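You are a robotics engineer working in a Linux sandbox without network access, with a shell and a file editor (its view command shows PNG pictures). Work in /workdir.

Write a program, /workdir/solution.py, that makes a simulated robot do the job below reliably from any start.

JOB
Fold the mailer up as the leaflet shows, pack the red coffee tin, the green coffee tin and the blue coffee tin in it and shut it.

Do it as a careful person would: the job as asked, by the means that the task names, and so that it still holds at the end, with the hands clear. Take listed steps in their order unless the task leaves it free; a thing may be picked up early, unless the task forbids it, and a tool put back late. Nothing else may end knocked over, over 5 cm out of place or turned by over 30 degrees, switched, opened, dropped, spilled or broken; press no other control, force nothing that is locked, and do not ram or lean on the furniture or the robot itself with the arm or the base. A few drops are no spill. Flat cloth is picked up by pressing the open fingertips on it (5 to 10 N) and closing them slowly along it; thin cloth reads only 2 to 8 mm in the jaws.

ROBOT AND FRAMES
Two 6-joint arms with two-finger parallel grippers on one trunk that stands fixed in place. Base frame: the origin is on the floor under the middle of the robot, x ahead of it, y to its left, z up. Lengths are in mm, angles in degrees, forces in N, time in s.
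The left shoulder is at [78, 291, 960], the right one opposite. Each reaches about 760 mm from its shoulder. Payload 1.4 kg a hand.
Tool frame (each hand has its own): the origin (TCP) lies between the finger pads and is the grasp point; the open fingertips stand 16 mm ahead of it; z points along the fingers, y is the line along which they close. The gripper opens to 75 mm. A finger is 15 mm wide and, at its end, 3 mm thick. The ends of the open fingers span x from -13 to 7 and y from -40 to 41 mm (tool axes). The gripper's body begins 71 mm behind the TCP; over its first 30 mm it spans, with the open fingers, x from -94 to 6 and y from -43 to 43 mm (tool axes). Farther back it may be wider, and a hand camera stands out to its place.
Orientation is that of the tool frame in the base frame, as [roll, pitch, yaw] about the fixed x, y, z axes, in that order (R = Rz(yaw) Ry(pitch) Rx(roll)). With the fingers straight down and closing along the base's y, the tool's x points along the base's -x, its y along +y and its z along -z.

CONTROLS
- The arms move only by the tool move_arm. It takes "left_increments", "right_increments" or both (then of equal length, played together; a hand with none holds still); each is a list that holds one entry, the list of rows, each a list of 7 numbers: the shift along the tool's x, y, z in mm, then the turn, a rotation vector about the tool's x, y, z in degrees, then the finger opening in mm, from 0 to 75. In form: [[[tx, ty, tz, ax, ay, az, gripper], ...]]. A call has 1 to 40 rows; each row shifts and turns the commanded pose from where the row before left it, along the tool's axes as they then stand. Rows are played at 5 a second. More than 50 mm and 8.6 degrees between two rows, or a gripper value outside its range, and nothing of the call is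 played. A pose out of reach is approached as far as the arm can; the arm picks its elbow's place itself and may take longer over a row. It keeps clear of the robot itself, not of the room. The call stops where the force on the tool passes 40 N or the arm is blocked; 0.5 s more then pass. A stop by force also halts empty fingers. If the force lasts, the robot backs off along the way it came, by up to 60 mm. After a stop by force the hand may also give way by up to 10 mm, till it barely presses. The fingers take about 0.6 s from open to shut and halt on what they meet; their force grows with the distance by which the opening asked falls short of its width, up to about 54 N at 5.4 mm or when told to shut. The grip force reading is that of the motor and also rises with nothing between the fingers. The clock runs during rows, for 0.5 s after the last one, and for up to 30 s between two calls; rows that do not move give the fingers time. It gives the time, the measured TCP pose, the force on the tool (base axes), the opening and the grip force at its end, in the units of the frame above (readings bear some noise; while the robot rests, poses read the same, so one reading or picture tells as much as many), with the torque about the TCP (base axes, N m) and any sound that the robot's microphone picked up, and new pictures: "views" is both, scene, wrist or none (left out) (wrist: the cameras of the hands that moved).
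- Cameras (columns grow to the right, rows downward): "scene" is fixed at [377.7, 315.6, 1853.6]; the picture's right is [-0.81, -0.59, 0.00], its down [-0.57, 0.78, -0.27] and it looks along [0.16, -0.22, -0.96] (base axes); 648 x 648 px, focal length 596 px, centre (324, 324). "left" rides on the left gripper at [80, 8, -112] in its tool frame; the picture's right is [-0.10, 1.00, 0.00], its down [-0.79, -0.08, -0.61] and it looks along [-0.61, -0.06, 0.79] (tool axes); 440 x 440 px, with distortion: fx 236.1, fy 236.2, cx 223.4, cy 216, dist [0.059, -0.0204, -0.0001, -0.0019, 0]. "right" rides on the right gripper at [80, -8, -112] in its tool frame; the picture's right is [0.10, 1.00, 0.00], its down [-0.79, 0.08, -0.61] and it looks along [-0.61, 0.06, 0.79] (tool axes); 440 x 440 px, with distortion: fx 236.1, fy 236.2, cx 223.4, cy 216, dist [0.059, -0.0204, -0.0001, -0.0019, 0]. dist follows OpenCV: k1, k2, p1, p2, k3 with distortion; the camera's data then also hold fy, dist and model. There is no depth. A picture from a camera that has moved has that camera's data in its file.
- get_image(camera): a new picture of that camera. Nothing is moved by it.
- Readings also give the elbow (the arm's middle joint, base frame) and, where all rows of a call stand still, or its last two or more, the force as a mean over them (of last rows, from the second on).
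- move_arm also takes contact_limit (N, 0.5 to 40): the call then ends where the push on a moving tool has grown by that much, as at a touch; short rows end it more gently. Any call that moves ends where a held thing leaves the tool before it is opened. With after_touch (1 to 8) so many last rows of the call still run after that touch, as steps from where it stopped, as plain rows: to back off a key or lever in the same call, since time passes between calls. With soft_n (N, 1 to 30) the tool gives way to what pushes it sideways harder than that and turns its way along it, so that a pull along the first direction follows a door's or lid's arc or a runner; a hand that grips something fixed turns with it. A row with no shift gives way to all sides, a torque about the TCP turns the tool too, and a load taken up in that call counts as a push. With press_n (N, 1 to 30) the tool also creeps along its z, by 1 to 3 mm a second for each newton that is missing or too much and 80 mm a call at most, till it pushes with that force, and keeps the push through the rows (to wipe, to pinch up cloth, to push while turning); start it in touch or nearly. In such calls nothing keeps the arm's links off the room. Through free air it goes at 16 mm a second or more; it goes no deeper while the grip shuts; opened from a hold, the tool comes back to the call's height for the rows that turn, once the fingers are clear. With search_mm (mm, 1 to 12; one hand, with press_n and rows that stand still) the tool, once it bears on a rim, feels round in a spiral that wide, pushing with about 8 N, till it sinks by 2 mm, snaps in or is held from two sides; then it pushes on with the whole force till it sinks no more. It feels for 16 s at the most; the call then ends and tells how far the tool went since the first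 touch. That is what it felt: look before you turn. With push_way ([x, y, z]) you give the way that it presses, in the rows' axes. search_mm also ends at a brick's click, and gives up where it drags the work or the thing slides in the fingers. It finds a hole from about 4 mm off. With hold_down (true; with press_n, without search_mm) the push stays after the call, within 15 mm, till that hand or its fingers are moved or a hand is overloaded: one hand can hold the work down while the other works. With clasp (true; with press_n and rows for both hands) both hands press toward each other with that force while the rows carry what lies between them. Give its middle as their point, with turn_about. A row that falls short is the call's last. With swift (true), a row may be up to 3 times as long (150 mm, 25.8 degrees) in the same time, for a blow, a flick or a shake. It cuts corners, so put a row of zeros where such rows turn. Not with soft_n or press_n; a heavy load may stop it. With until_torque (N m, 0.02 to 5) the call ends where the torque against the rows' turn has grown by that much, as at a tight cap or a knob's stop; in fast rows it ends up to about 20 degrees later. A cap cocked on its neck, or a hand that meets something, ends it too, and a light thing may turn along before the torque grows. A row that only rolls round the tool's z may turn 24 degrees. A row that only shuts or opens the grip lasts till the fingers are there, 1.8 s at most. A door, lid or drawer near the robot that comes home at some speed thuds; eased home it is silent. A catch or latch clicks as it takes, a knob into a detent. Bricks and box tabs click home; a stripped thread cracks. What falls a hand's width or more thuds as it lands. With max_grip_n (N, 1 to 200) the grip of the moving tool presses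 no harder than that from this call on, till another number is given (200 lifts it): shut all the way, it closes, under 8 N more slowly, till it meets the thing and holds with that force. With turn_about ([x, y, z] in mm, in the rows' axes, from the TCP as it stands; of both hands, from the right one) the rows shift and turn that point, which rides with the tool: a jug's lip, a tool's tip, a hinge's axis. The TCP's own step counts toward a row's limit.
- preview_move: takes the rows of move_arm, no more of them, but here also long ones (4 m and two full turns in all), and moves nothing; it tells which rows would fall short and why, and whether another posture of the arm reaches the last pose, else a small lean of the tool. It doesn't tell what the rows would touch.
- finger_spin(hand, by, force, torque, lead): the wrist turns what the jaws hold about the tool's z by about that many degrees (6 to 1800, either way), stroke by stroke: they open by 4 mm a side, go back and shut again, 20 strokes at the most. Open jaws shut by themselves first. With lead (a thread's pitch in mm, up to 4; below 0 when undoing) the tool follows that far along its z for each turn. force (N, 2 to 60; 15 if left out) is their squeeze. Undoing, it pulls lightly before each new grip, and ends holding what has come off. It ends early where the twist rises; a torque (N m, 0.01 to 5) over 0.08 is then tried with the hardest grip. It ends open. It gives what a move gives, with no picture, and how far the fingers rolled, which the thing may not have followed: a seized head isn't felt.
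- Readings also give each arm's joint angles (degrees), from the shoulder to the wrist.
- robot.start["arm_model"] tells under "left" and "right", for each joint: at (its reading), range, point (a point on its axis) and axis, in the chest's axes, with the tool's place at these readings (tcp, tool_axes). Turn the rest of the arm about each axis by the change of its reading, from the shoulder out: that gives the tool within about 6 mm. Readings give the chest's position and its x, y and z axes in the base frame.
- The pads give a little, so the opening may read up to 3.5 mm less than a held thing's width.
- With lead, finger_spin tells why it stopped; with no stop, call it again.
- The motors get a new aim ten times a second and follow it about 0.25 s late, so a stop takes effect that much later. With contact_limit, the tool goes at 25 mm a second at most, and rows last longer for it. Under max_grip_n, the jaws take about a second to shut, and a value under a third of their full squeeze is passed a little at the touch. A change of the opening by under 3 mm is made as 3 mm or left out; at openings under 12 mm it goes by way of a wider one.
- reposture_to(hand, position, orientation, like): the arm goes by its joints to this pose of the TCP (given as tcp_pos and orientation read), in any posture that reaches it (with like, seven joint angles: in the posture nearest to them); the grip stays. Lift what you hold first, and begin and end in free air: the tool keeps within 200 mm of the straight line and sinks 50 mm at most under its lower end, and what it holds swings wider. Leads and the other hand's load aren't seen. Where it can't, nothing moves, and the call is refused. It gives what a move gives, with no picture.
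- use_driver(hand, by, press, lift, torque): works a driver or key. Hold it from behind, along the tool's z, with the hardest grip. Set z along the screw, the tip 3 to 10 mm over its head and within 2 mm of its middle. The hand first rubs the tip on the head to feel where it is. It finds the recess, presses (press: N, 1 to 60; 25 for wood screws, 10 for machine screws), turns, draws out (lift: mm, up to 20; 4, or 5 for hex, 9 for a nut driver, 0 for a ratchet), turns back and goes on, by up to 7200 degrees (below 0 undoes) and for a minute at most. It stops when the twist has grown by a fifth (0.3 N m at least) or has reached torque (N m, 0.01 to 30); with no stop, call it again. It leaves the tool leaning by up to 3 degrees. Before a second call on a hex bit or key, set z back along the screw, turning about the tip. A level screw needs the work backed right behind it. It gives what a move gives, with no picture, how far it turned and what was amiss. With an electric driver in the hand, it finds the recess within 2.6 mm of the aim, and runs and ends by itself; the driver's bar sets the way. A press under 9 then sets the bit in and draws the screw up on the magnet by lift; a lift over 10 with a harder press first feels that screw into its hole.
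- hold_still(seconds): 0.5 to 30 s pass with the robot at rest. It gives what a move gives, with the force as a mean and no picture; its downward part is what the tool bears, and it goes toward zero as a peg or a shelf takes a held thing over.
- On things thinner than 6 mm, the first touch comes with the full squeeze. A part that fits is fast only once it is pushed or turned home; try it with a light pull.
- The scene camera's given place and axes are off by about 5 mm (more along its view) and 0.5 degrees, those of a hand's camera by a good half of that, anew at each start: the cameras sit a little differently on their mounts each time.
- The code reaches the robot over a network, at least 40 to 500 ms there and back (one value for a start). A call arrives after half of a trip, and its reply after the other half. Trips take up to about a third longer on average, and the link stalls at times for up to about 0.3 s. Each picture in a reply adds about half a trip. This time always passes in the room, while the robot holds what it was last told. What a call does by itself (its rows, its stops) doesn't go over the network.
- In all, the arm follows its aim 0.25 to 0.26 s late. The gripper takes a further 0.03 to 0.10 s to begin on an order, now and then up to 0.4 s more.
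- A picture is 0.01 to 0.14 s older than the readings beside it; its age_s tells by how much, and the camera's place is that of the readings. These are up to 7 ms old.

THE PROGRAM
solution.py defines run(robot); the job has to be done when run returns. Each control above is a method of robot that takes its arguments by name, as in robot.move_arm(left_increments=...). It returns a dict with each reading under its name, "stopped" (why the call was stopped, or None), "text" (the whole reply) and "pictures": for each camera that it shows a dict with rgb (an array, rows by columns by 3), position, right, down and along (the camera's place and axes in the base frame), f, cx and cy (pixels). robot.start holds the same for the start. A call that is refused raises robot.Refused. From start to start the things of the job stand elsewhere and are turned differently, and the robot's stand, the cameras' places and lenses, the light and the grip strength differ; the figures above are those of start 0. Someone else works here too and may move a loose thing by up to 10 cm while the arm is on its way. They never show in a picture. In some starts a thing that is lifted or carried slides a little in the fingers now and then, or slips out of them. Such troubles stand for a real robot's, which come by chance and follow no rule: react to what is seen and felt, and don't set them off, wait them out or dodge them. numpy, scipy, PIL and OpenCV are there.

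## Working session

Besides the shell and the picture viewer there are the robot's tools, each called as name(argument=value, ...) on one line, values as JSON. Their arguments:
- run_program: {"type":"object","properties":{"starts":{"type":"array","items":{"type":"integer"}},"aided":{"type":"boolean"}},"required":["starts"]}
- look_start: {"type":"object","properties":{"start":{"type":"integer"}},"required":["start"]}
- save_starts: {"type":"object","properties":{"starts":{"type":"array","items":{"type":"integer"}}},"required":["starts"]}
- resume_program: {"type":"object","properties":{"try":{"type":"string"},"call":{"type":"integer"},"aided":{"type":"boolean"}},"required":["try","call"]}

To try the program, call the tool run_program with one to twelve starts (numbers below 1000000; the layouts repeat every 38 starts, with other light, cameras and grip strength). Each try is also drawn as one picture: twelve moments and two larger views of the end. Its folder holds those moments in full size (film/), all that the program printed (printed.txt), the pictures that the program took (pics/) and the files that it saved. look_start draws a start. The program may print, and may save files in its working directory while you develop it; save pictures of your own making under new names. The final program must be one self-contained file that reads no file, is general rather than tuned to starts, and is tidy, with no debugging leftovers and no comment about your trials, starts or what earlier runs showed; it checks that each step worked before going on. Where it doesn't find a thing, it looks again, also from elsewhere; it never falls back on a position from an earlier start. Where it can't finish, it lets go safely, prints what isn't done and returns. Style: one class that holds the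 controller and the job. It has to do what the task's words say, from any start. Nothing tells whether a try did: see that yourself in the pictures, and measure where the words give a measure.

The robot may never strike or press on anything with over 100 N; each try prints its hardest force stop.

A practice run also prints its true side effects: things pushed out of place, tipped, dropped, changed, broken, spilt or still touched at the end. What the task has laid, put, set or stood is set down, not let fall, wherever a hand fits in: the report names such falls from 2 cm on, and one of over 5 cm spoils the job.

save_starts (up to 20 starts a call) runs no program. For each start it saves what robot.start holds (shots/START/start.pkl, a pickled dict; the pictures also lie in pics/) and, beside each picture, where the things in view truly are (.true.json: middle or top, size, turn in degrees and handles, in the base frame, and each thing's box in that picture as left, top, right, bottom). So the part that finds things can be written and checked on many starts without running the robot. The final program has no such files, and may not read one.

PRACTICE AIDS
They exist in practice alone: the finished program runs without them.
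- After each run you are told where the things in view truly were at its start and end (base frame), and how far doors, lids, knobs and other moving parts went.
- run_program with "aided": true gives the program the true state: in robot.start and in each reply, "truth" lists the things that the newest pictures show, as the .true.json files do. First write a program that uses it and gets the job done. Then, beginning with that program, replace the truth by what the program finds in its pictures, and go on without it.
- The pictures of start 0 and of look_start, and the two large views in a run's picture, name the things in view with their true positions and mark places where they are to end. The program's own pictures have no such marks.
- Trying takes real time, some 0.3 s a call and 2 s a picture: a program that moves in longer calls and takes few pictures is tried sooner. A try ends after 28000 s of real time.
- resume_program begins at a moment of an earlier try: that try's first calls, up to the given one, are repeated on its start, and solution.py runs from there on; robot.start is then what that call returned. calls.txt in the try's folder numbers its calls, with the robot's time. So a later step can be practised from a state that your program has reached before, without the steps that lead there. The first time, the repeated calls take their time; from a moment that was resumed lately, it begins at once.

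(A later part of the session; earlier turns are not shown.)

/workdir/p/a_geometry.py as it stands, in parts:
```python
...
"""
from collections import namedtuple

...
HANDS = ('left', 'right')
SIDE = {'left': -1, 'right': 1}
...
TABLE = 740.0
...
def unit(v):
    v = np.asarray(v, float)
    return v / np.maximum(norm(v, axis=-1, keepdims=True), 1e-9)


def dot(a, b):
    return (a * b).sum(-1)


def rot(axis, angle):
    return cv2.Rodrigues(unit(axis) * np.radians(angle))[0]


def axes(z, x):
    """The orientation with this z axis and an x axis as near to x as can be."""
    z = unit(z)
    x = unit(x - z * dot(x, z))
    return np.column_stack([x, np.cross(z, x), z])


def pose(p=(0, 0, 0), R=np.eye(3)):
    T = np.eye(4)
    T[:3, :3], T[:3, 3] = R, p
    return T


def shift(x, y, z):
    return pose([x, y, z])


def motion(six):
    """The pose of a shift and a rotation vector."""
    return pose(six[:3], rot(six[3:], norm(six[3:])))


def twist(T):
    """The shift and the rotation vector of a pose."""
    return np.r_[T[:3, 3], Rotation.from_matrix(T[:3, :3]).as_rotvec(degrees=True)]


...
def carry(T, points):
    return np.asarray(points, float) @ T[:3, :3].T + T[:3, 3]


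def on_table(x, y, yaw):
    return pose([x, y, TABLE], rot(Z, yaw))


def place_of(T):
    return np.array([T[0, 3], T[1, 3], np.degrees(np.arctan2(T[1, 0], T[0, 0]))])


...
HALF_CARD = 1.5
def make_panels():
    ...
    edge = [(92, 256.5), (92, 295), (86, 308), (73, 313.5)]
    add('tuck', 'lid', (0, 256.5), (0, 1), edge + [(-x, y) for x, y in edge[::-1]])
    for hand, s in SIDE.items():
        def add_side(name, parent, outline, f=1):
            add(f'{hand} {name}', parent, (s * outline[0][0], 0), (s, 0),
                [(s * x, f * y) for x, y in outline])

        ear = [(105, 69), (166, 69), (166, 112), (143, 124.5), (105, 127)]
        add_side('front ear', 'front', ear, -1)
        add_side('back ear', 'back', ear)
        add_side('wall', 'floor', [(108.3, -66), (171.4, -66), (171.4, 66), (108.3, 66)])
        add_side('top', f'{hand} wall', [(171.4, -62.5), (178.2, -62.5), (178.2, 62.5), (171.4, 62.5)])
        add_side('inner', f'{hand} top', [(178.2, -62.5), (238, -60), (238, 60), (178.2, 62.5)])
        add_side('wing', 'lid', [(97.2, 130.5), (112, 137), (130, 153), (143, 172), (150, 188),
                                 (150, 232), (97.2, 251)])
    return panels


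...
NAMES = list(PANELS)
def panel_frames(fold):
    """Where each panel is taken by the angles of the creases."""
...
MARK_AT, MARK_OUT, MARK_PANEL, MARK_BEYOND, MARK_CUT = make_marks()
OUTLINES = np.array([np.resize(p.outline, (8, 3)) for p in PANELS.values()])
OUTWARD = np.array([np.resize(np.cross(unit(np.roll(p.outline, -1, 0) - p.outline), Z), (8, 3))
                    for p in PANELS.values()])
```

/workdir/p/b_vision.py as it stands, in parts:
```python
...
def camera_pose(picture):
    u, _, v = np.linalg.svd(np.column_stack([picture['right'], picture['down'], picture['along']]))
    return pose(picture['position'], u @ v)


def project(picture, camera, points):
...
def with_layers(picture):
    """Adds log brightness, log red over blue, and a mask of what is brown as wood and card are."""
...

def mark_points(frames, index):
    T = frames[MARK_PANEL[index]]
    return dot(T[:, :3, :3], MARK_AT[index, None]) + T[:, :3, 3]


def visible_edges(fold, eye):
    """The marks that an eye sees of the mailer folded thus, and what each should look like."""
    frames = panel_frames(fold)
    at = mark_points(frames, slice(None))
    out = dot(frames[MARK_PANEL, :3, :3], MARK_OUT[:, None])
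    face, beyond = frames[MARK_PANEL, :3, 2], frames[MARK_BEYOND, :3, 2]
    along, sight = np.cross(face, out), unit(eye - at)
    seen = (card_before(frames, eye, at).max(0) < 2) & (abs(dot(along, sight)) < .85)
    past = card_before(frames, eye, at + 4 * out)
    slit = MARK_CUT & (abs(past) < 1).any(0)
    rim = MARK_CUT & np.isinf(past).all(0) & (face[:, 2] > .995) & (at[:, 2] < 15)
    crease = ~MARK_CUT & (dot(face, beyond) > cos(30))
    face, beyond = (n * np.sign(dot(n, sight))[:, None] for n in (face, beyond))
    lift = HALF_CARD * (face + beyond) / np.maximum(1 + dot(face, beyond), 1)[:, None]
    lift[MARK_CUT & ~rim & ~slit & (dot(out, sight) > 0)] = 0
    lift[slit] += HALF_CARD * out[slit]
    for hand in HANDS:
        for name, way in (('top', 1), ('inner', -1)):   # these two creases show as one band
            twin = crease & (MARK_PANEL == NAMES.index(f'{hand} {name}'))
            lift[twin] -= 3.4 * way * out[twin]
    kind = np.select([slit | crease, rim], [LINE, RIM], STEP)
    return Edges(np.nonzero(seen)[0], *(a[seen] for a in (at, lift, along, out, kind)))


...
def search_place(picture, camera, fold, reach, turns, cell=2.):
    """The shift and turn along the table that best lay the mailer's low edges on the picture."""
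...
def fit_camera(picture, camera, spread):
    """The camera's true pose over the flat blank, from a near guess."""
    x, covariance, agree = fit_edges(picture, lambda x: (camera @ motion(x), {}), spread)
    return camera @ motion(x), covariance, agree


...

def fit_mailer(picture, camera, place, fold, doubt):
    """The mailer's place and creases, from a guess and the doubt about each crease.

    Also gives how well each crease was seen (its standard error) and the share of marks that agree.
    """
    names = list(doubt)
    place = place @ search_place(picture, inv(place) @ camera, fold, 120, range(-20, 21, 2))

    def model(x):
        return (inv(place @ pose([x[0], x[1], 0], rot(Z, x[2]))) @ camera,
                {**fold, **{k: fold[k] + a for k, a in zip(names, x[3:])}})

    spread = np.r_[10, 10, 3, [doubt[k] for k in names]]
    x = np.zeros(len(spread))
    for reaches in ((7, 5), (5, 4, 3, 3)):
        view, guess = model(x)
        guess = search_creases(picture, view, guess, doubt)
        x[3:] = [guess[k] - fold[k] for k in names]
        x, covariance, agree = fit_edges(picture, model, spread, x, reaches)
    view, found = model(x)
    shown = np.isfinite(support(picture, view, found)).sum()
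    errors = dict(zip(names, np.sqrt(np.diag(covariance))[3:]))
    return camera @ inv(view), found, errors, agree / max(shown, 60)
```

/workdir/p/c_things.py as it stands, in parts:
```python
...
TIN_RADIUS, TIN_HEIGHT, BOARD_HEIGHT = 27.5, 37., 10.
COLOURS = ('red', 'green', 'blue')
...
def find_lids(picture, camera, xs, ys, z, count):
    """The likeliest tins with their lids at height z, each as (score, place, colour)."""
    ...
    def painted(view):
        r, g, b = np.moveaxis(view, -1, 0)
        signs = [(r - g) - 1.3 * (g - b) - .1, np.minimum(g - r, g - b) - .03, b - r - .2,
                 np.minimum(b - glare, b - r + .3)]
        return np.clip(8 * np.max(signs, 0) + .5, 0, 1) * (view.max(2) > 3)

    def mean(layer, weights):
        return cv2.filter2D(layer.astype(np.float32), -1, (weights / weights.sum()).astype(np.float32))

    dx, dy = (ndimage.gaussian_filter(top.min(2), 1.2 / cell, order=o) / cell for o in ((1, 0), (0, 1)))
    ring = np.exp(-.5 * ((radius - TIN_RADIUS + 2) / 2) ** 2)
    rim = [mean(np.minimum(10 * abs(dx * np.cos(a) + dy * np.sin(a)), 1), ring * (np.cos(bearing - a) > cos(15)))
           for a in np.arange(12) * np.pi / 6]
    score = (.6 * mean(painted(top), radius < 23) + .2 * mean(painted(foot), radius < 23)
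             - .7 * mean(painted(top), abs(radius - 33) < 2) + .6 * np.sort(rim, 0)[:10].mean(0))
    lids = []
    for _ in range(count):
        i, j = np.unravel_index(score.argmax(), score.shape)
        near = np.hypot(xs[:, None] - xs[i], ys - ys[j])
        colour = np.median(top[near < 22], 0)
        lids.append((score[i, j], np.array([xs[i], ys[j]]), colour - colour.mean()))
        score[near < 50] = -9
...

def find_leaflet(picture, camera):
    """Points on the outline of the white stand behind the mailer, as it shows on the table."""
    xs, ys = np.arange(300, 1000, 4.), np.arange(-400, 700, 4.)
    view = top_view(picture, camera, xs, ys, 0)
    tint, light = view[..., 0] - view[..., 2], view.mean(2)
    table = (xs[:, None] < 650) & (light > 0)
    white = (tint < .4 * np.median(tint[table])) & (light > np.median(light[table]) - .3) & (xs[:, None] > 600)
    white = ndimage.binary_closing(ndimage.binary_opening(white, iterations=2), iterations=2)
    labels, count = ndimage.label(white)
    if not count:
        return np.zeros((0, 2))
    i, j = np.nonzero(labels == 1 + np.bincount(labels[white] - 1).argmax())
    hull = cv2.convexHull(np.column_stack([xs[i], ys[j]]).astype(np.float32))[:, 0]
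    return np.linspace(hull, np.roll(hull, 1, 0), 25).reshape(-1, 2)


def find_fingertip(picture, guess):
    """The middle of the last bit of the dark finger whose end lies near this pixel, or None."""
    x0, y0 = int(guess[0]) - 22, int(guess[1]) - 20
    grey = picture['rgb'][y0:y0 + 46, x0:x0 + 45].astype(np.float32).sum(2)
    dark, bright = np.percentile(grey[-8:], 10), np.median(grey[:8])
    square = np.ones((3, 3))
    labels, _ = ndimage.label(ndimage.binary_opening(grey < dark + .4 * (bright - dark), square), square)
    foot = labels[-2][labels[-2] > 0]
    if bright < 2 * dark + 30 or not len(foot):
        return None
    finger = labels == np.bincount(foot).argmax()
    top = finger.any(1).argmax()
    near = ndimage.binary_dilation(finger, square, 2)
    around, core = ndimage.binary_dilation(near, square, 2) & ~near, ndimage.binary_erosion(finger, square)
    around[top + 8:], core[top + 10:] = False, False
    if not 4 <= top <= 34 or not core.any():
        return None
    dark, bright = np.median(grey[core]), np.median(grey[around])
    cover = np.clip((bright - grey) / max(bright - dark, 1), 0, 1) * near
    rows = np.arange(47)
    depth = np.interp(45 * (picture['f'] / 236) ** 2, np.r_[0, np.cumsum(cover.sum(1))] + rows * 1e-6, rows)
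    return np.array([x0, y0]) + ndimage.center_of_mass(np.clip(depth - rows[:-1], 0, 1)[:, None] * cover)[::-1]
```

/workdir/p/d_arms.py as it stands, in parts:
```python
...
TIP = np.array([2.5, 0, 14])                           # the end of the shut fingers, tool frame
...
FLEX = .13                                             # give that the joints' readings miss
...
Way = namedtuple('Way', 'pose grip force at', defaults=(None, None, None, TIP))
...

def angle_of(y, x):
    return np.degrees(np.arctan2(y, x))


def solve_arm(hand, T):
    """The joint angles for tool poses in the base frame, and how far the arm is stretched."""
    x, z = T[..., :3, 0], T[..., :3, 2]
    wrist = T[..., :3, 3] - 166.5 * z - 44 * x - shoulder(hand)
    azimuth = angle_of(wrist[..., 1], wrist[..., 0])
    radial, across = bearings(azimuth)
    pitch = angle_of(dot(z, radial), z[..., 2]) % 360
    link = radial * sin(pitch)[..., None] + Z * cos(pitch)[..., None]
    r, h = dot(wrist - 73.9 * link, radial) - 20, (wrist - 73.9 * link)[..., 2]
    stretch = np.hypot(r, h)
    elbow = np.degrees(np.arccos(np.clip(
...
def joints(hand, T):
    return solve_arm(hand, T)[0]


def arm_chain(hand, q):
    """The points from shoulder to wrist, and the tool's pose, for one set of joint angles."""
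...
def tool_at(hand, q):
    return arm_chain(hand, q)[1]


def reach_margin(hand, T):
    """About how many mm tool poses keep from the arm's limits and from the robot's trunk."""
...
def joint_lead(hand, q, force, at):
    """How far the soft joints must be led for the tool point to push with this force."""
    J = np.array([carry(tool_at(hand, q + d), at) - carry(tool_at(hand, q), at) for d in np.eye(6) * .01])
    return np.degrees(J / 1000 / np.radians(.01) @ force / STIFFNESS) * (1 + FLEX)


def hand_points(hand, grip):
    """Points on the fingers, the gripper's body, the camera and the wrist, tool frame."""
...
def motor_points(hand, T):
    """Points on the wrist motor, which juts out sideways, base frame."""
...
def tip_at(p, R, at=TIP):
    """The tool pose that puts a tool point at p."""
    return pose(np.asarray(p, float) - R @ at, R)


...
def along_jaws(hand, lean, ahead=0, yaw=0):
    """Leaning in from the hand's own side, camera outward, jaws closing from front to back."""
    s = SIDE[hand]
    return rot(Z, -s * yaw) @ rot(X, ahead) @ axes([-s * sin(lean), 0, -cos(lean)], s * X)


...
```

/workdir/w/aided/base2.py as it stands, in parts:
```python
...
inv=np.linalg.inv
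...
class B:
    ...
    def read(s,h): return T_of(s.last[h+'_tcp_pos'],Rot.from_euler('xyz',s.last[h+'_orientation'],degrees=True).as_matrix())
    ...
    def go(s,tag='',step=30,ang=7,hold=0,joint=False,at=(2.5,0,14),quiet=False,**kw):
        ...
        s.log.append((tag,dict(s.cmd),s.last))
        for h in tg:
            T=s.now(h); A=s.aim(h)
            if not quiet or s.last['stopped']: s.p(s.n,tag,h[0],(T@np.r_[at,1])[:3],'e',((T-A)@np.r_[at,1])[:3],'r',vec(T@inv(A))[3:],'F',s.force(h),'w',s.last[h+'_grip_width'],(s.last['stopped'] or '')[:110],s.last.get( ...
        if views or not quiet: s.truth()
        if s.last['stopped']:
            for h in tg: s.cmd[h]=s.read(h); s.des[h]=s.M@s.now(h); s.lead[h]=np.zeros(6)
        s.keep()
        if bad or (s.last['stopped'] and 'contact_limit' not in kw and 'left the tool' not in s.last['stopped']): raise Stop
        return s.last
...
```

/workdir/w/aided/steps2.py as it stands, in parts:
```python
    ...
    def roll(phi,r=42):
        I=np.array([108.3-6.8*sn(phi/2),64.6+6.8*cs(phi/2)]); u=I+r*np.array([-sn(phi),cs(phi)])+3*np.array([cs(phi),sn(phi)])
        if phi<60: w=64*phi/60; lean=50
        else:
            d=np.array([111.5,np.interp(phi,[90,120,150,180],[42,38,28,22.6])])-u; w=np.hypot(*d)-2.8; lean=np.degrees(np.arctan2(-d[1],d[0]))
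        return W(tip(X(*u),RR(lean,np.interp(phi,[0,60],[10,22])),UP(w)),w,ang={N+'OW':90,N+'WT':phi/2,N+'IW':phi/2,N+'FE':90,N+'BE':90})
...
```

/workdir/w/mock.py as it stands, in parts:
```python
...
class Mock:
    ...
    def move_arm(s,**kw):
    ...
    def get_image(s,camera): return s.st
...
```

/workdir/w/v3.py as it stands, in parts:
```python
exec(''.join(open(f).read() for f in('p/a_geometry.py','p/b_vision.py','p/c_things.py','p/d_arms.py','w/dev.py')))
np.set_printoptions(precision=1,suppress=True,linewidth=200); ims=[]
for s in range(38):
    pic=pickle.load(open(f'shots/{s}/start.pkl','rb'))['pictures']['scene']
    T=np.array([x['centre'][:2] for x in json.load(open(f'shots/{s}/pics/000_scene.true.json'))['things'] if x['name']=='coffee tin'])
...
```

View /workdir/w/m.png

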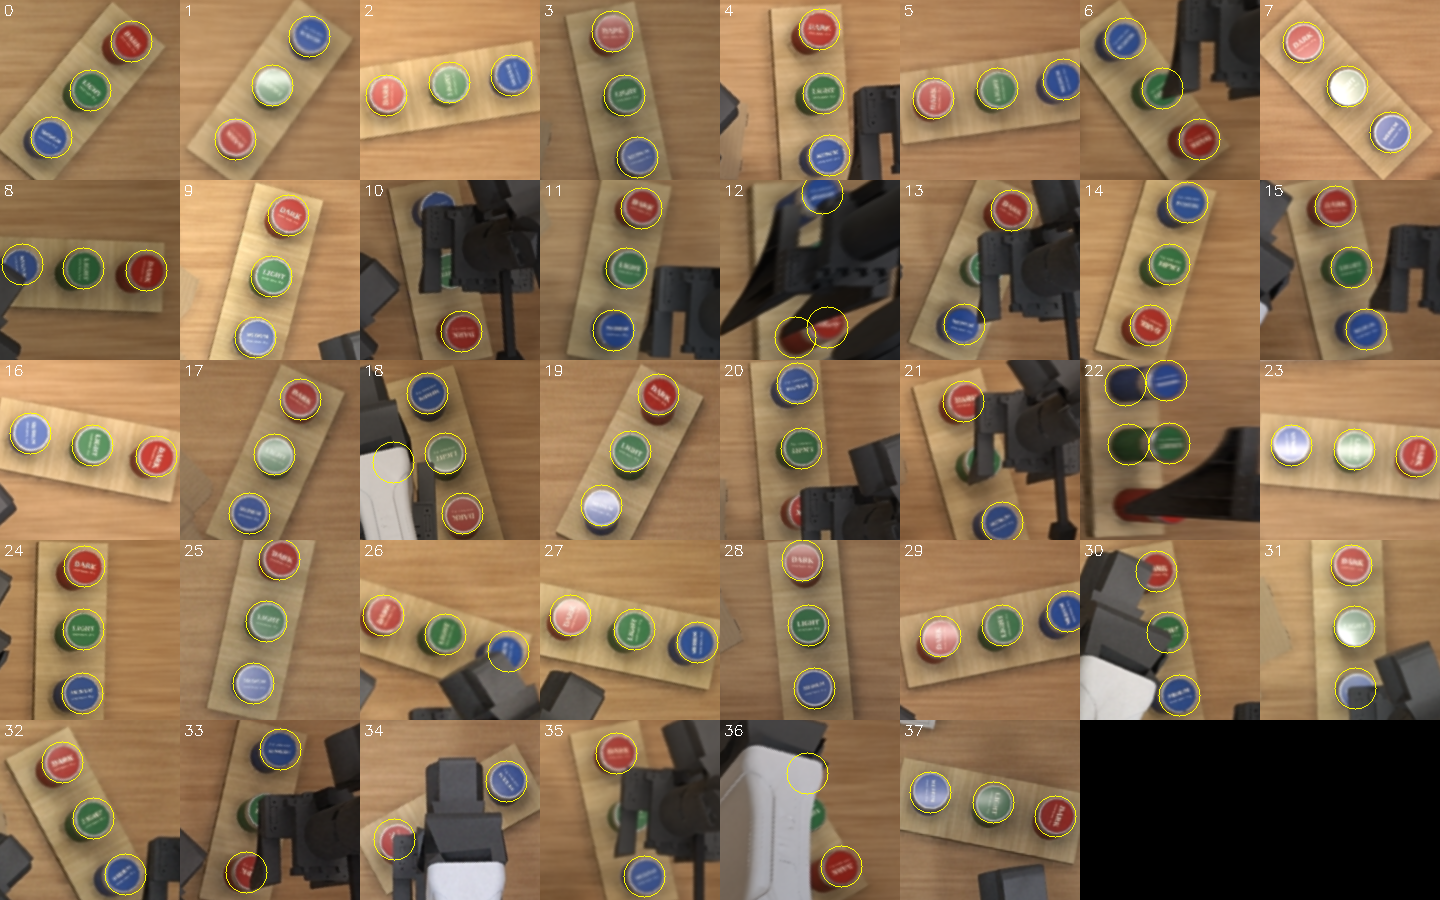

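```bash
cd /workdir; python3 - <<'E'
s=open('p/c_things.py').read()
a=s.index('    score = (.6 * mean(painted(top)'); b=s.index('def find_leaflet')
s=s[:a]+'''    rim = np.sort(rim, 0)[:10].mean(0)
    score = (.6 * mean(painted(top), radius < 23) + .2 * mean(painted(foot), radius < 23)
             - .7 * mean(painted(top), abs(radius - 33) < 2) + .6 * rim)
    grid, eye = np.stack(np.broadcast_arrays(xs[:, None], ys), -1), camera[:3, 3]
    lids = []
    for _ in range(count):
        near = norm(grid - grid.reshape(-1, 2)[score.argmax()], axis=-1)
        place = grid.reshape(-1, 2)[np.where(near < 5, rim + .5 * score, -9).argmax()]
        colour = np.median(top[near < 22], 0)
        lids.append((score.max(), place, colour - colour.mean()))
        for depth in (0, TIN_HEIGHT):
            shown = place + (eye[:2] - place) * depth / (eye[2] - TABLE - z + depth)
            score[norm(grid - shown, axis=-1) < (50 if depth == 0 else 25)] = -9
    return lids


'''+s[b:]
s=s.replace('''"""Points on the outline of the white stand behind the mailer, as it shows on the table."""''','''"""The outline of the white stand behind the mailer, as it shows on the table, or None."""''')
s=s.replace("        return np.zeros((0, 2))","        return None")
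s=s.replace('''    return np.linspace(hull, np.roll(hull, 1, 0), 25).reshape(-1, 2)''','''    corners = cv2.approxPolyDP(hull, 4, True)[:, 0].astype(float)
    return corners if len(corners) > 2 else None''')
open('p/c_things.py','w').write(s)
s=open('p/a_geometry.py').read()
s=s.replace('''def place_of(T):
    return np.array([T[0, 3], T[1, 3], np.degrees(np.arctan2(T[1, 0], T[0, 0]))])
''','''def angle_of(y, x):
    return np.degrees(np.arctan2(y, x))


def place_of(T):
    return np.array([T[0, 3], T[1, 3], angle_of(T[1, 0], T[0, 0])])


def outside(polygon, points):
    """About how far points lie outside a convex polygon; below 0 inside it."""
    normals = unit(np.roll(polygon, -1, 0) - polygon)[:, ::-1] * [1, -1]
    normals *= np.sign(dot(polygon - polygon.mean(0), normals))[:, None]
    return (points @ normals.T - dot(polygon, normals)).max(-1)
''')
s+='''
def card_distance(fold, points):
    """The least distance between points and the mailer folded thus."""
    frames = panel_frames(fold)
    p = (points - frames[:, None, :3, 3]) @ frames[:, :3, :3]
    beside = (p @ OUTWARD.transpose(0, 2, 1) - dot(OUTLINES, OUTWARD)[:, None]).max(2)
    return np.hypot(np.maximum(beside, 0), p[..., 2] - HALF_CARD).min() - HALF_CARD


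def mark_points(frames, index=slice(None)):
    T = frames[MARK_PANEL[index]]
    return dot(T[:, :3, :3], MARK_AT[index, None]) + T[:, :3, 3]

'''
s=s.replace("from collections import namedtuple","import re\nfrom collections import Counter, namedtuple")
open('p/a_geometry.py','w').write(s)
s=open('p/b_vision.py').read()
a=s.index('def mark_points'); b=s.index('def visible_edges'); s=s[:a]+s[b:]; s=s.replace("mark_points(frames, slice(None))","mark_points(frames)")
open('p/b_vision.py','w').write(s)
s=open('p/d_arms.py').read()
s=s.replace('''def angle_of(y, x):
    return np.degrees(np.arctan2(y, x))


''','')
open('p/d_arms.py','w').write(s)
E
cat > p/e_control.py <<'E'

# ---------------------------------------------------------------- the controller and the job

SPOTS = {'red': (-58, -12), 'green': (58, -12), 'blue': (0, 5)}   # where the tins go in the mailer
LOCKED = {'wall': 90, 'top': 81, 'inner': 98, 'front ear': 90, 'back ear': 90}
STATIONS = np.array([(x, y, yaw) for x in range(330, 491, 10) for y in range(0, 301, 10)
                     for yaw in range(-110, -54, 5)], float)


class Packer:
    """Looks, does the first step that is still to be done, and looks again.

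    Poses given to go and travel are in the mailer's frame. A step that goes wrong raises
    RuntimeError and is tried again; LookupError means that the job cannot go on.
    """

    def __init__(self, robot):
        self.robot, self.reply = robot, robot.start
        self.offsets = {h: np.zeros(6) for h in HANDS}      # true less read joint angles
        self.mounts = {h: np.eye(4) for h in HANDS}         # true against given camera poses
        self.command = {h: self.reading(h) for h in HANDS}  # what the robot was told
        self.target = dict(self.command)                    # where the tool should truly be
        self.lead = {h: np.zeros(6) for h in HANDS}
        self.grip = {h: 75. for h in HANDS}
        self.astray = set(HANDS)                            # hands whose command isn't known exactly
        self.clicks = 0
        self.camera = camera_pose(robot.start['pictures']['scene'])
        self.picture = None
        self.place = on_table(400, 120, -90)
        self.fold = dict.fromkeys(NAMES[1:], 0.)
        self.doubt, self.otherwise = {}, []                 # what the last step may have left
        self.creased, self.locked = set(), set()
        self.tins, self.board, self.leaflet = {}, None, None
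        self.nearest = 0.                                   # the mailer's least x for the table's edge
        self.rehearsal, self.stages = None, {}
        self.tries = Counter()

    # ------------------------------------------------------------ moving

    def reading(self, hand):
        R = Rotation.from_euler('xyz', self.reply[f'{hand}_orientation'], degrees=True).as_matrix()
        return pose(self.reply[f'{hand}_tcp_pos'], R)

    def true_joints(self, hand):
        q = joints(hand, self.reading(hand))
        return q + self.offsets[hand] - FLEX * (joints(hand, self.command[hand]) - q)

    def now(self, hand):
        if self.rehearsal is not None:
            return self.aim(hand)
        return inv(self.place) @ tool_at(hand, self.true_joints(hand))

    def aim(self, hand):
        return inv(self.place) @ self.target[hand]

    def width(self, hand):
        return self.reply[f'{hand}_grip_width']

    def load(self, hand):
        """The force and the torque on the tool, in the mailer's axes."""
        force = self.reply.get(f'{hand}_mean force', self.reply[f'{hand}_contact_force'])
        return force @ self.place[:3, :3], self.reply[f'{hand}_torque'] @ self.place[:3, :3]

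    def check(self, fine, trouble):
        if not fine and self.rehearsal is None:
            raise RuntimeError(trouble)

    def settle(self, hand):
        """Takes the place where the tool is as the one it was told."""
        self.command[hand], self.lead[hand] = self.reading(hand), np.zeros(6)
        self.target[hand] = tool_at(hand, self.true_joints(hand))

    def rows_to(self, ways, step, turn, by_joints):
        """The rows, equally many for each hand, that lead on to these ways."""
        legs, count = {}, 1
        for hand, way in ways.items():
            start = self.target[hand]
            end = start if way.pose is None else self.place @ way.pose
            lead = self.lead[hand] if way.pose is None else np.zeros(6)
            if way.force is not None:
                lead = joint_lead(hand, joints(hand, end), self.place[:3, :3] @ way.force, way.at)
            if way.grip is not None:
                self.grip[hand] = float(np.clip(way.grip, 0, 75))
            legs[hand] = start, end, lead

        def commands(hand, n):
            start, end, lead = legs[hand]
            first, last, whole = joints(hand, start), joints(hand, end), twist(inv(start) @ end)
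            return [self.command[hand]] + [
                tool_at(hand, (first + (last - first) * t if by_joints else joints(hand, start @ motion(whole * t)))
                        - self.offsets[hand] + self.lead[hand] + (lead - self.lead[hand]) * t)
                for t in np.arange(1, n + 1) / n]

        while True:
            chains = {hand: commands(hand, count) for hand in legs}
            rows = {hand: [twist(inv(a) @ b) for a, b in zip(c, c[1:])] for hand, c in chains.items()}
            longest = max(max(norm(r[:3]) / step, norm(r[3:]) / turn) for rs in rows.values() for r in rs)
            if longest < 1.15:
                break
            self.check(count < 200, 'no smooth way for the arm')
            count = int(np.ceil(count * longest))
        for hand, (_, end, lead) in legs.items():
            self.command[hand], self.target[hand], self.lead[hand] = chains[hand][-1], end, lead
        return {hand: [[*map(float, r), self.grip[hand]] for r in rs] for hand, rs in rows.items()}

    def go(self, plan, step=30, turn=7, rest=0, by_joints=False, holding=False, **options):
        """Leads each hand of the plan through its ways (or plain poses), in rows of about step mm."""
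        plan = {hand: [w if isinstance(w, Way) else Way(w) for w in ways] for hand, ways in plan.items()}
        if self.rehearsal is not None:
            for hand, ways in plan.items():
                for way in ways:
                    before = self.aim(hand)
                    self.grip[hand] = self.grip[hand] if way.grip is None else way.grip
                    self.target[hand] = self.target[hand] if way.pose is None else self.place @ way.pose
                    self.rehearsal.append((hand, self.aim(hand) if by_joints else before, self.aim(hand),
                                           self.grip[hand]))
            return
        rows, ends = {hand: [] for hand in plan}, []
        for k in range(max(map(len, plan.values()))):
            leg = self.rows_to({h: ways[min(k, len(ways) - 1)] for h, ways in plan.items()}, step, turn, by_joints)
            for hand in plan:
                rows[hand] += leg[hand]
            ends.append(len(rows[hand]))
        for hand in plan:
            rows[hand] += [[0.] * 6 + [self.grip[hand]]] * rest
        views = options.pop('views', 'none')
        for first in range(0, ends[-1] + rest, 40):
            shown = {'views': views} if first + 40 >= ends[-1] + rest and views != 'none' else {}
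            self.reply = self.robot.move_arm(
                **{f'{hand}_increments': [rows[hand][first:first + 40]] for hand in plan}, **options, **shown)
            self.clicks += str(self.reply.get('heard')).count('click')
            stopped = self.reply['stopped']
            if stopped or 'out of reach' in self.reply['text']:
                for hand in plan:
                    self.settle(hand)
                    self.astray |= set() if stopped else {hand}
                self.check(stopped and 'left the tool' in stopped and not holding, stopped or 'out of reach')
                row = re.search(r'row (\d+)', stopped)
                k = np.searchsorted(ends, first + int(row.group(1))) if row else 0
                self.go({hand: ways[min(k, len(ways) - 1):] for hand, ways in plan.items()},
                        step, turn, rest, by_joints, views=views, **options)
                return

    def keep_off(self, points, but=None):
        """How far each point (base frame) keeps from the tins, their board and the leaflet."""
        flat, height = points[..., :2], points[..., 2] - TABLE
        gaps = [np.hypot(np.maximum(norm(flat - top[:2], axis=-1) - TIN_RADIUS, 0),
                         np.maximum(points[..., 2] - top[2], 0))
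                for colour, top in self.tins.items() if colour != but]
        if self.board is not None:
            gaps.append(np.hypot(np.maximum(outside(self.board, flat), 0), np.maximum(height - BOARD_HEIGHT, 0)))
        if self.leaflet is not None:
            gaps.append(outside(self.leaflet, flat - height[..., None] * [.3, 0]))
        return np.min(gaps + [np.full(height.shape, 999.)], 0)

    def room(self, hand, T, grip=0, tips=0, but=None):
        """The least of a pose's reach margin and its hand's distance to things; tips mm are left out."""
        points = hand_points(hand, grip)
        T = self.place @ T
        points = np.r_[carry(T, points[points[:, 2] <= 14 - tips]), motor_points(hand, T)]
        return min(reach_margin(hand, T), self.keep_off(points, but).min(), points[:, 2].min() - TABLE,
                   card_distance(self.fold, carry(inv(self.place), points)))

    def route(self, hand, T, grip, wanted):
        """Poses that lead by the joints to T with room to spare, or with as much as there is."""
        start = self.aim(hand)
        if self.rehearsal is not None:
            return [T]
        wanted = min(wanted, self.room(hand, start, grip) - 3, self.room(hand, T, grip) - 3)

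        def raised(A, by):
            q = joints(hand, self.place @ A)
            return inv(self.place) @ tool_at(hand, q + [0, -by, by / 3, 0, 0, 0])

        def room_along(poses):
            q = [joints(hand, self.place @ A) for A in [start] + poses]
            return min(self.room(hand, inv(self.place) @ tool_at(hand, a + (b - a) * t), grip)
                       for a, b in zip(q, q[1:]) for t in np.arange(1, 11) / 10)

        best = (-np.inf, None)
        for up, down in ((0, 0), (0, 12), (12, 0), (12, 12), (0, 26), (26, 0), (26, 26), (40, 40)):
            poses = [raised(start, up)] * (up > 0) + [raised(T, down)] * (down > 0) + [T]
            best = max(best, (room_along(poses), poses), key=lambda c: c[0])
            if best[0] >= wanted:
                break
        return best[1]

    def travel(self, plan, grip=0, wanted=25, **options):
        """Takes each hand of the plan through free air to its pose."""
        self.go({hand: [Way(A, grip) for A in self.route(hand, T, self.grip[hand] if grip is None else grip, wanted)]
                 for hand, T in plan.items()}, by_joints=True, **options)

    def park(self, azimuths=(45, 70, 20, -50)):
        """Raises the hands to where the arms hide the least of the work from the scene camera."""
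        eye = self.camera[:3, 3]
        work = np.array([*carry(self.place, mark_points(panel_frames(self.fold))[::4]), *self.tins.values()])
        if not self.tins:
            work = np.array([(x, y, TABLE) for x in range(250, 700, 60) for y in range(-400, 450, 60)])
        sight = unit(work - eye)

        def hidden(hand, q):
            chain, T = arm_chain(hand, q)
            chain = np.r_[chain, carry(T, [[-44, 0, -90], [0, 0, 0], [85, 0, -122]])]
            body = np.linspace(chain[:-1], chain[1:], 5).reshape(-1, 3) - eye
            return np.clip(85 - norm(np.cross(body[:, None], sight), axis=-1).min(0), 0, 40).sum()

        plan = {}
        for hand in HANDS:
            postures = [np.array([-SIDE[hand] * a, 5, 90, 80, 0, 0.]) for a in azimuths if a > 0 or hand == 'left']
            plan[hand] = tool_at(hand, min(postures, key=lambda q: hidden(hand, q)))
        self.travel({hand: inv(self.place) @ T for hand, T in plan.items()}, None, max_grip_n=200)
        for hand in sorted(self.astray):
            T = self.command[hand]
            self.reply = self.robot.reposture_to(
                hand=hand, position=T[:3, 3].tolist(),
                orientation=Rotation.from_matrix(T[:3, :3]).as_euler('xyz', degrees=True).tolist())
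        self.astray = set()

    def let_go(self):
        """Eases off, opens the fingers a little and backs both hands out of the work."""
        for hand in HANDS:
            T = self.now(hand)
            if T[2, 3] < 235:
                gripping = self.width(hand) > self.grip[hand] + 1.5
                grip = min(self.width(hand) + 20, 75) if gripping else self.grip[hand]
                ways = [T @ shift(0, 0, -80), shift(0, 0, 80) @ T, shift(0, 0, 50) @ T @ shift(0, 0, -50)]
                out = max(ways, key=lambda A: min(self.room(hand, A, grip), 40) + A[2, 3] / 50)
                try:
                    self.go({hand: [Way(T, grip), T, T, out]}, step=15, max_grip_n=200)
                except RuntimeError as trouble:
                    print(f'backing the {hand} hand out: {trouble}')

    def home(self, *hands):
        self.travel({hand: tip_at([SIDE[hand] * 215, -65, 150], along_jaws(hand, 20)) for hand in hands})

    def press_on(self, hand, approach, R, force):
        """Sets the shut fingers on the last point of the approach and leans on it."""
        spot = tip_at(approach[-1], R)
        self.go({hand: [tip_at(p, R) for p in approach[:-1]] + [shift(0, 0, 11) @ spot]})
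        self.go({hand: [spot, Way(spot, 0, -force * Z)]}, step=4, rest=1)

    def lift_off(self, hand, *shifts):
        T = self.aim(hand)
        self.go({hand: [T, shift(0, 0, 8) @ T]}, step=6)
        self.go({hand: [shift(*s) @ T for s in shifts]})

E
cat > p/f_look.py <<'E'
    # ------------------------------------------------------------ looking

    def snap(self, camera='scene'):
        return with_layers(self.robot.get_image(camera=camera)['pictures'][camera])

    def hand_camera(self, hand, picture):
        """The true pose of the hand's camera for a picture taken at the last reading."""
        return (tool_at(hand, self.true_joints(hand)) @ inv(self.reading(hand))
                @ camera_pose(picture) @ self.mounts[hand])

    def find_blank(self):
        """Finds the flat blank anywhere on the table, with the scene camera as it is given."""
        for azimuths in ((45, 70, 20, -50), (70,), (20,)):
            self.park(azimuths)
            self.picture = self.snap()
            self.camera = camera_pose(self.picture)
            middle = on_table(400, 120, -90)
            self.place = middle @ search_place(self.picture, inv(middle) @ self.camera, {}, 300, range(-90, 91, 2), 3.)
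            if self.fit_scene_camera() > 200:
                return
        raise LookupError('the mailer was not found')

    def fit_scene_camera(self):
        """Sets the scene camera by the flat blank, whose place is taken as known."""
        view = inv(self.place) @ self.camera
        view = inv(search_place(self.picture, view, {}, 40, range(-4, 5))) @ view
        view, _, agree = fit_camera(self.picture, view, (10, 10, 10, .5, .5, .5))
        self.camera = self.place @ view
        return agree

    def viewpoints(self, hand, count=12):
        """Tool poses, as unlike each other as can be, from which the hand's camera sees the blank."""
        rng, found = np.random.default_rng(0), []
        for _ in range(4000):
            R = axes([*rng.normal(0, .5, 2), -1], rng.normal(size=3))
            sight = R @ unit([-.3, 0, .95])
            eye = [*rng.uniform(-70, 70, 2), 0] + 40 * Y - sight * rng.uniform(220, 360)
            T = pose(eye - R @ [80, 0, -112], R)
            if sight[2] < -.65 and 75 < T[2, 3] < 210 and reach_margin(hand, self.place @ T) > 15:
                found.append(T)
        found = [T for T in found[:400] if self.keep_off(carry(self.place @ T, hand_points(hand, 75))).min() > 45
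                 and carry(T, hand_points(hand, 75))[:, 2].min() > 60]
        q = np.array([joints(hand, self.place @ T) for T in found]) * [2, 1, 1, 1, 1, .6]
        chosen = [0]
        while len(chosen) < min(count, len(found)):
            chosen.append(norm(q[:, None] - q[chosen], axis=-1).min(1).argmax())
        return [found[i] for i in sorted(chosen, key=lambda i: q[i, 5])]

    def study_blank(self, hand):
        """Pictures of the blank from the hand, each with the joint angles and the camera's mount."""
        shots = []
        for T in self.viewpoints(hand):
            self.travel({hand: T}, 75, 45, rest=1, views='wrist')
            picture = with_layers(self.reply['pictures'][hand])
            shots.append((picture, self.true_joints(hand) - self.offsets[hand],
                          inv(self.reading(hand)) @ camera_pose(picture), self.width(hand)))
        return shots

    def fit_arms(self, shots):
        """Finds the joints' offsets, the cameras' mounts and the blank's place from such pictures."""
        spread = np.r_[20, 20, 3, [2, 2, 2, 2, 2, 4, 2, 2, 3, .3, .3, .3] * 2]
        x, fingers = np.zeros(27), []

        def parts(x, hand):
            own = x[3 + 12 * HANDS.index(hand):]
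            return self.place @ pose([x[0], x[1], 0], rot(Z, x[2])), own[:6], motion(own[6:12])

        def predicted(x, hand, q, mount):
            place, offsets, error = parts(x, hand)
            return inv(place) @ tool_at(hand, q + offsets) @ mount @ error

        for hand in HANDS:
            tips = []
            for picture, _, mount, width in shots[hand]:
                ends = np.array([[5.3, s * (width / 2 + 1.8), 12.4] for s in (1, -1)])
                pixels = [find_fingertip(picture, p) for p in project(picture, mount, ends)]
                if all(p is not None for p in pixels):
                    tips.append((picture, mount, ends, np.array(pixels)))
            fingers.append(tips)
        for rough in (True, False):
            seen = []
            for hand in HANDS:
                for picture, q, mount, _ in shots[hand]:
                    view = predicted(x, hand, q, mount)
                    if rough:
                        view = inv(search_place(picture, view, {}, 50, range(-9, 10))) @ view
                    view, covariance, agree = fit_camera(picture, view, (30, 30, 30, 8, 8, 8))
                    if agree > 100:
                        weight = np.linalg.cholesky(inv(2 * covariance + np.diag([.3] * 3 + [.01] * 3))).T
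                        seen.append((hand, q, mount, view, weight))

            def misfits(x):
                views = [w @ twist(inv(predicted(x, hand, q, mount)) @ view) for hand, q, mount, view, w in seen]
                ends = [np.median([(pixels - project(picture, mount @ parts(x, hand)[2], ends)).ravel()
                                   for picture, mount, ends, pixels in tips], 0) / .4
                        for hand, tips in zip(HANDS, fingers) if tips]
                return np.concatenate(views + ends + [x / spread])

            x = least_squares(misfits, x, x_scale=spread, loss='soft_l1', diff_step=None, max_nfev=25).x
        good = Counter(hand for hand, q, mount, view, _ in seen
                       if norm(carry(view @ inv(mount), TIP) - carry(predicted(x, hand, q, mount) @ inv(mount), TIP)) < 4)
        place = parts(x, 'left')[0]
        for hand in HANDS:
            _, offsets, self.mounts[hand] = parts(x, hand)
            self.target[hand] = tool_at(hand, joints(hand, self.target[hand]) + offsets - self.offsets[hand])
            self.offsets[hand] = offsets
        self.place = place
        return min(good[hand] for hand in HANDS)

    def calibrate(self):
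        """Brings the arms and all three cameras into one frame, by looking at the flat blank."""
        for _ in range(4):
            self.find_blank()
            self.leaflet = find_leaflet(self.picture, self.camera)
            self.find_tins()
            before, shots = place_of(self.place), {}
            for hand in HANDS:
                shots[hand] = self.study_blank(hand)
                self.park()
            self.look()
            if norm((place_of(self.place) - before) * [1, 1, 4]) < 3 and self.fit_arms(shots) >= 5:
                self.fit_scene_camera()
                self.leaflet = find_leaflet(self.picture, self.camera)
                self.nearest = self.place[0, 3] - 70
                return
        raise LookupError('the arms could not be calibrated')

    def find_tins(self):
        """Updates the tops of the tins, and the board while all three stand on it in a row."""
        xs, ys = np.arange(180, 800, 1.5), np.arange(-560, 420, 1.5)
        lids = [lid for lid in find_lids(self.picture, self.camera, xs, ys, BOARD_HEIGHT + TIN_HEIGHT, 3)
                if lid[0] > .9]
        if len(lids) == 3:
            places = np.array([place for _, place, _ in lids])
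            _, extent, (along, across) = np.linalg.svd(places - places.mean(0))
            if abs(extent[0] - 134) < 8 and extent[1] < 5 and not self.locked or self.board is None:
                self.board = np.array([places.mean(0) + a * along + b * across
                                       for a, b in ((145, 55), (145, -55), (-145, -55), (-145, 55))])
        seen = {}
        for _, place, (r, g, b) in sorted(lids, key=lambda lid: -np.ptp(lid[2])):
            likeness = {'red': r - g - .1, 'green': g - max(r, b) + .05, 'blue': b - g}
            colour = max((c for c in COLOURS if c not in seen), key=likeness.get)
            top = np.r_[place, TABLE + BOARD_HEIGHT + TIN_HEIGHT]
            if self.board is None or outside(self.board, place) > 0:
                level = TABLE + TIN_HEIGHT + 3 * self.in_mailer(top)
                top += (top - self.camera[:3, 3]) * (top[2] - level) / (self.camera[2, 3] - top[2])
            seen[colour] = top
        self.tins.update(seen)
        return seen

    def in_mailer(self, point):
        return bool((abs(carry(inv(self.place), point)[:2]) < [100, 66]).all())

    def expect(self, angles, doubt=40, otherwise=()):
        """Notes what a step should leave of these creases, and what else it may leave."""
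        self.fold.update(angles)
        self.doubt.update(dict.fromkeys(angles, doubt))
        self.otherwise = list(otherwise)

    def usual_doubt(self):
        """The creases that may have been nudged since the last look."""
        doubt = {'lid': 5, 'tuck': 4, 'left wing': 8, 'right wing': 8} if self.fold['back'] > 30 else {}
        for wall in ('front', 'back'):
            if self.fold[wall] > 30 and not self.locked:
                doubt[wall] = 6
            for hand in set(HANDS) - self.locked:
                if self.fold[wall] > 30:
                    doubt[f'{hand} {wall} ear'] = 10
        return doubt

    def look(self):
        """Parks the arms and finds the mailer's place and creases, and the tins."""
        doubt = {**self.usual_doubt(), **self.doubt}
        for azimuths, reach in (((45, 70, 20, -50), 120), ((70,), 240), ((20,), 240)):
            self.park(azimuths)
            self.picture = self.snap()
            fits = [fit_mailer(self.picture, self.camera, self.place, {**self.fold, **other}, doubt, reach)
                    for other in [{}] + self.otherwise]
            place, fold, errors, agree = max(fits, key=lambda fit: fit[3])
            if agree > .55:
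                self.place, self.fold, self.doubt, self.otherwise = place, fold, {}, []
                self.find_tins()
                return
            doubt = {name: max(d, 20) for name, d in doubt.items()}
        raise LookupError('the mailer was lost from sight')

    # ------------------------------------------------------------ where the mailer lies for each stage

    def rehearse(self):
        """Runs through the steps without moving, and notes each stage's poses and the room it takes."""
        kept = {k: dict(getattr(self, k)) for k in ('target', 'grip', 'fold', 'doubt')}
        self.fold = dict.fromkeys(self.fold, 0.)
        stages = {
            'flat': [self.raise_back],
            'walls': [self.raise_front, lambda: self.fold_ears('right'), lambda: self.fold_ears('left'),
                      self.square_walls],
            'right': [lambda: self.roll_side('right')],
            'left': [lambda: self.roll_side('left')],
            'tins': [lambda: self.travel({'right': pose([*spot, z], along_jaws('right', 20, 0, 10))}, 68)
                     for spot in [SPOTS['red']] for z in [100]],
            'lid': [lambda: self.fold_wing('left'), lambda: self.fold_wing('right'), self.fold_tuck, self.shut_lid]}
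        for name, steps in stages.items():
            self.rehearsal, points = [], [mark_points(panel_frames(self.fold))]
            for step in steps:
                step()
            for hand, start, end, grip in self.rehearsal:
                whole = twist(inv(start) @ end)
                points += [carry(start @ motion(whole * t), hand_points(hand, grip))
                           for t in np.linspace(1, 0, 1 + int(norm(whole[:3]) / 12))]
            points = np.concatenate(points)
            points = points[np.argsort(points[:, 2])]
            points = points[np.unique(np.round(points[:, :2] / 10), axis=0, return_index=True)[1]]
            poses = {hand: np.array([r[2] for r in self.rehearsal if r[0] == hand]) for hand in HANDS}
            self.stages[name] = poses, points[points[:, 2] < 110]
        self.__dict__.update(kept, rehearsal=None, otherwise=[])

    def stage_margins(self, stage, places):
        """For each place of the mailer, the least margin of the arms and of the room in this stage."""
        poses, points = self.stages[stage]
        frames = np.array([on_table(*p) for p in places])
        margins = np.min([reach_margin(hand, frames[:, None] @ T).min(1) for hand, T in poses.items() if len(T)], 0)
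        margins = np.minimum(margins, places[:, 0] - self.nearest + 25)
        if stage != 'tins':
            for i in np.nonzero(margins > -15)[0]:
                margins[i] = min(margins[i], self.keep_off(carry(frames[i], points), self.packed()).min())
        return margins

    def choose_station(self, stage):
        """Where to push the mailer for this stage, or None if it lies well enough."""
        here = place_of(self.place)
        margin = self.stage_margins(stage, here[None])[0]
        if margin >= 14:
            return None
        order = list(self.stages)
        score = np.minimum(self.stage_margins(stage, STATIONS), 30)
        near = np.nonzero(score > score.max() - 12)[0]
        if score.max() < margin + 7:
            return None
        value = score[near] - .02 * norm((STATIONS[near] - here) * [1, 1, 2], axis=1)
        for weight, later in zip((.4, .15), order[order.index(stage) + 1:]):
            value += weight * np.clip(self.stage_margins(later, STATIONS[near]), -20, 25)
        outline = mark_points(panel_frames(self.fold))

        def free(a, b):
            return min(self.keep_off(carry(on_table(*(a + (b - a) * t)), outline), self.packed()).min()
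                       for t in np.linspace(0, 1, 8))

        enough = min(6, free(here, here) - 1)
        for station in STATIONS[near[np.argsort(-value)]]:
            if free(here, station) >= enough:
                return station
        detours = [here + [dx, dy, 0] for dy in (30, 60, 90) for dx in (0, -30)]
        best = STATIONS[near[value.argmax()]]
        return max(detours, key=lambda via: min(free(here, via), free(via, best), 10))

E
sed -i 's/def fit_mailer(picture, camera, place, fold, doubt):/def fit_mailer(picture, camera, place, fold, doubt, reach):/; s/inv(place) @ camera, fold, 120, range(-20, 21, 2))/inv(place) @ camera, fold, reach, np.arange(-reach \/ 6, reach \/ 6 + 1, 2))/' p/b_vision.py
sed -i 's/for colour, top in self.tins.items() if colour != but\]/for colour, top in self.tins.items() if colour not in but]/; s/def keep_off(self, points, but=None)/def keep_off(self, points, but=())/; s/tips=0, but=None)/tips=0, but=())/' p/e_control.py
```

```text
(no output)
```

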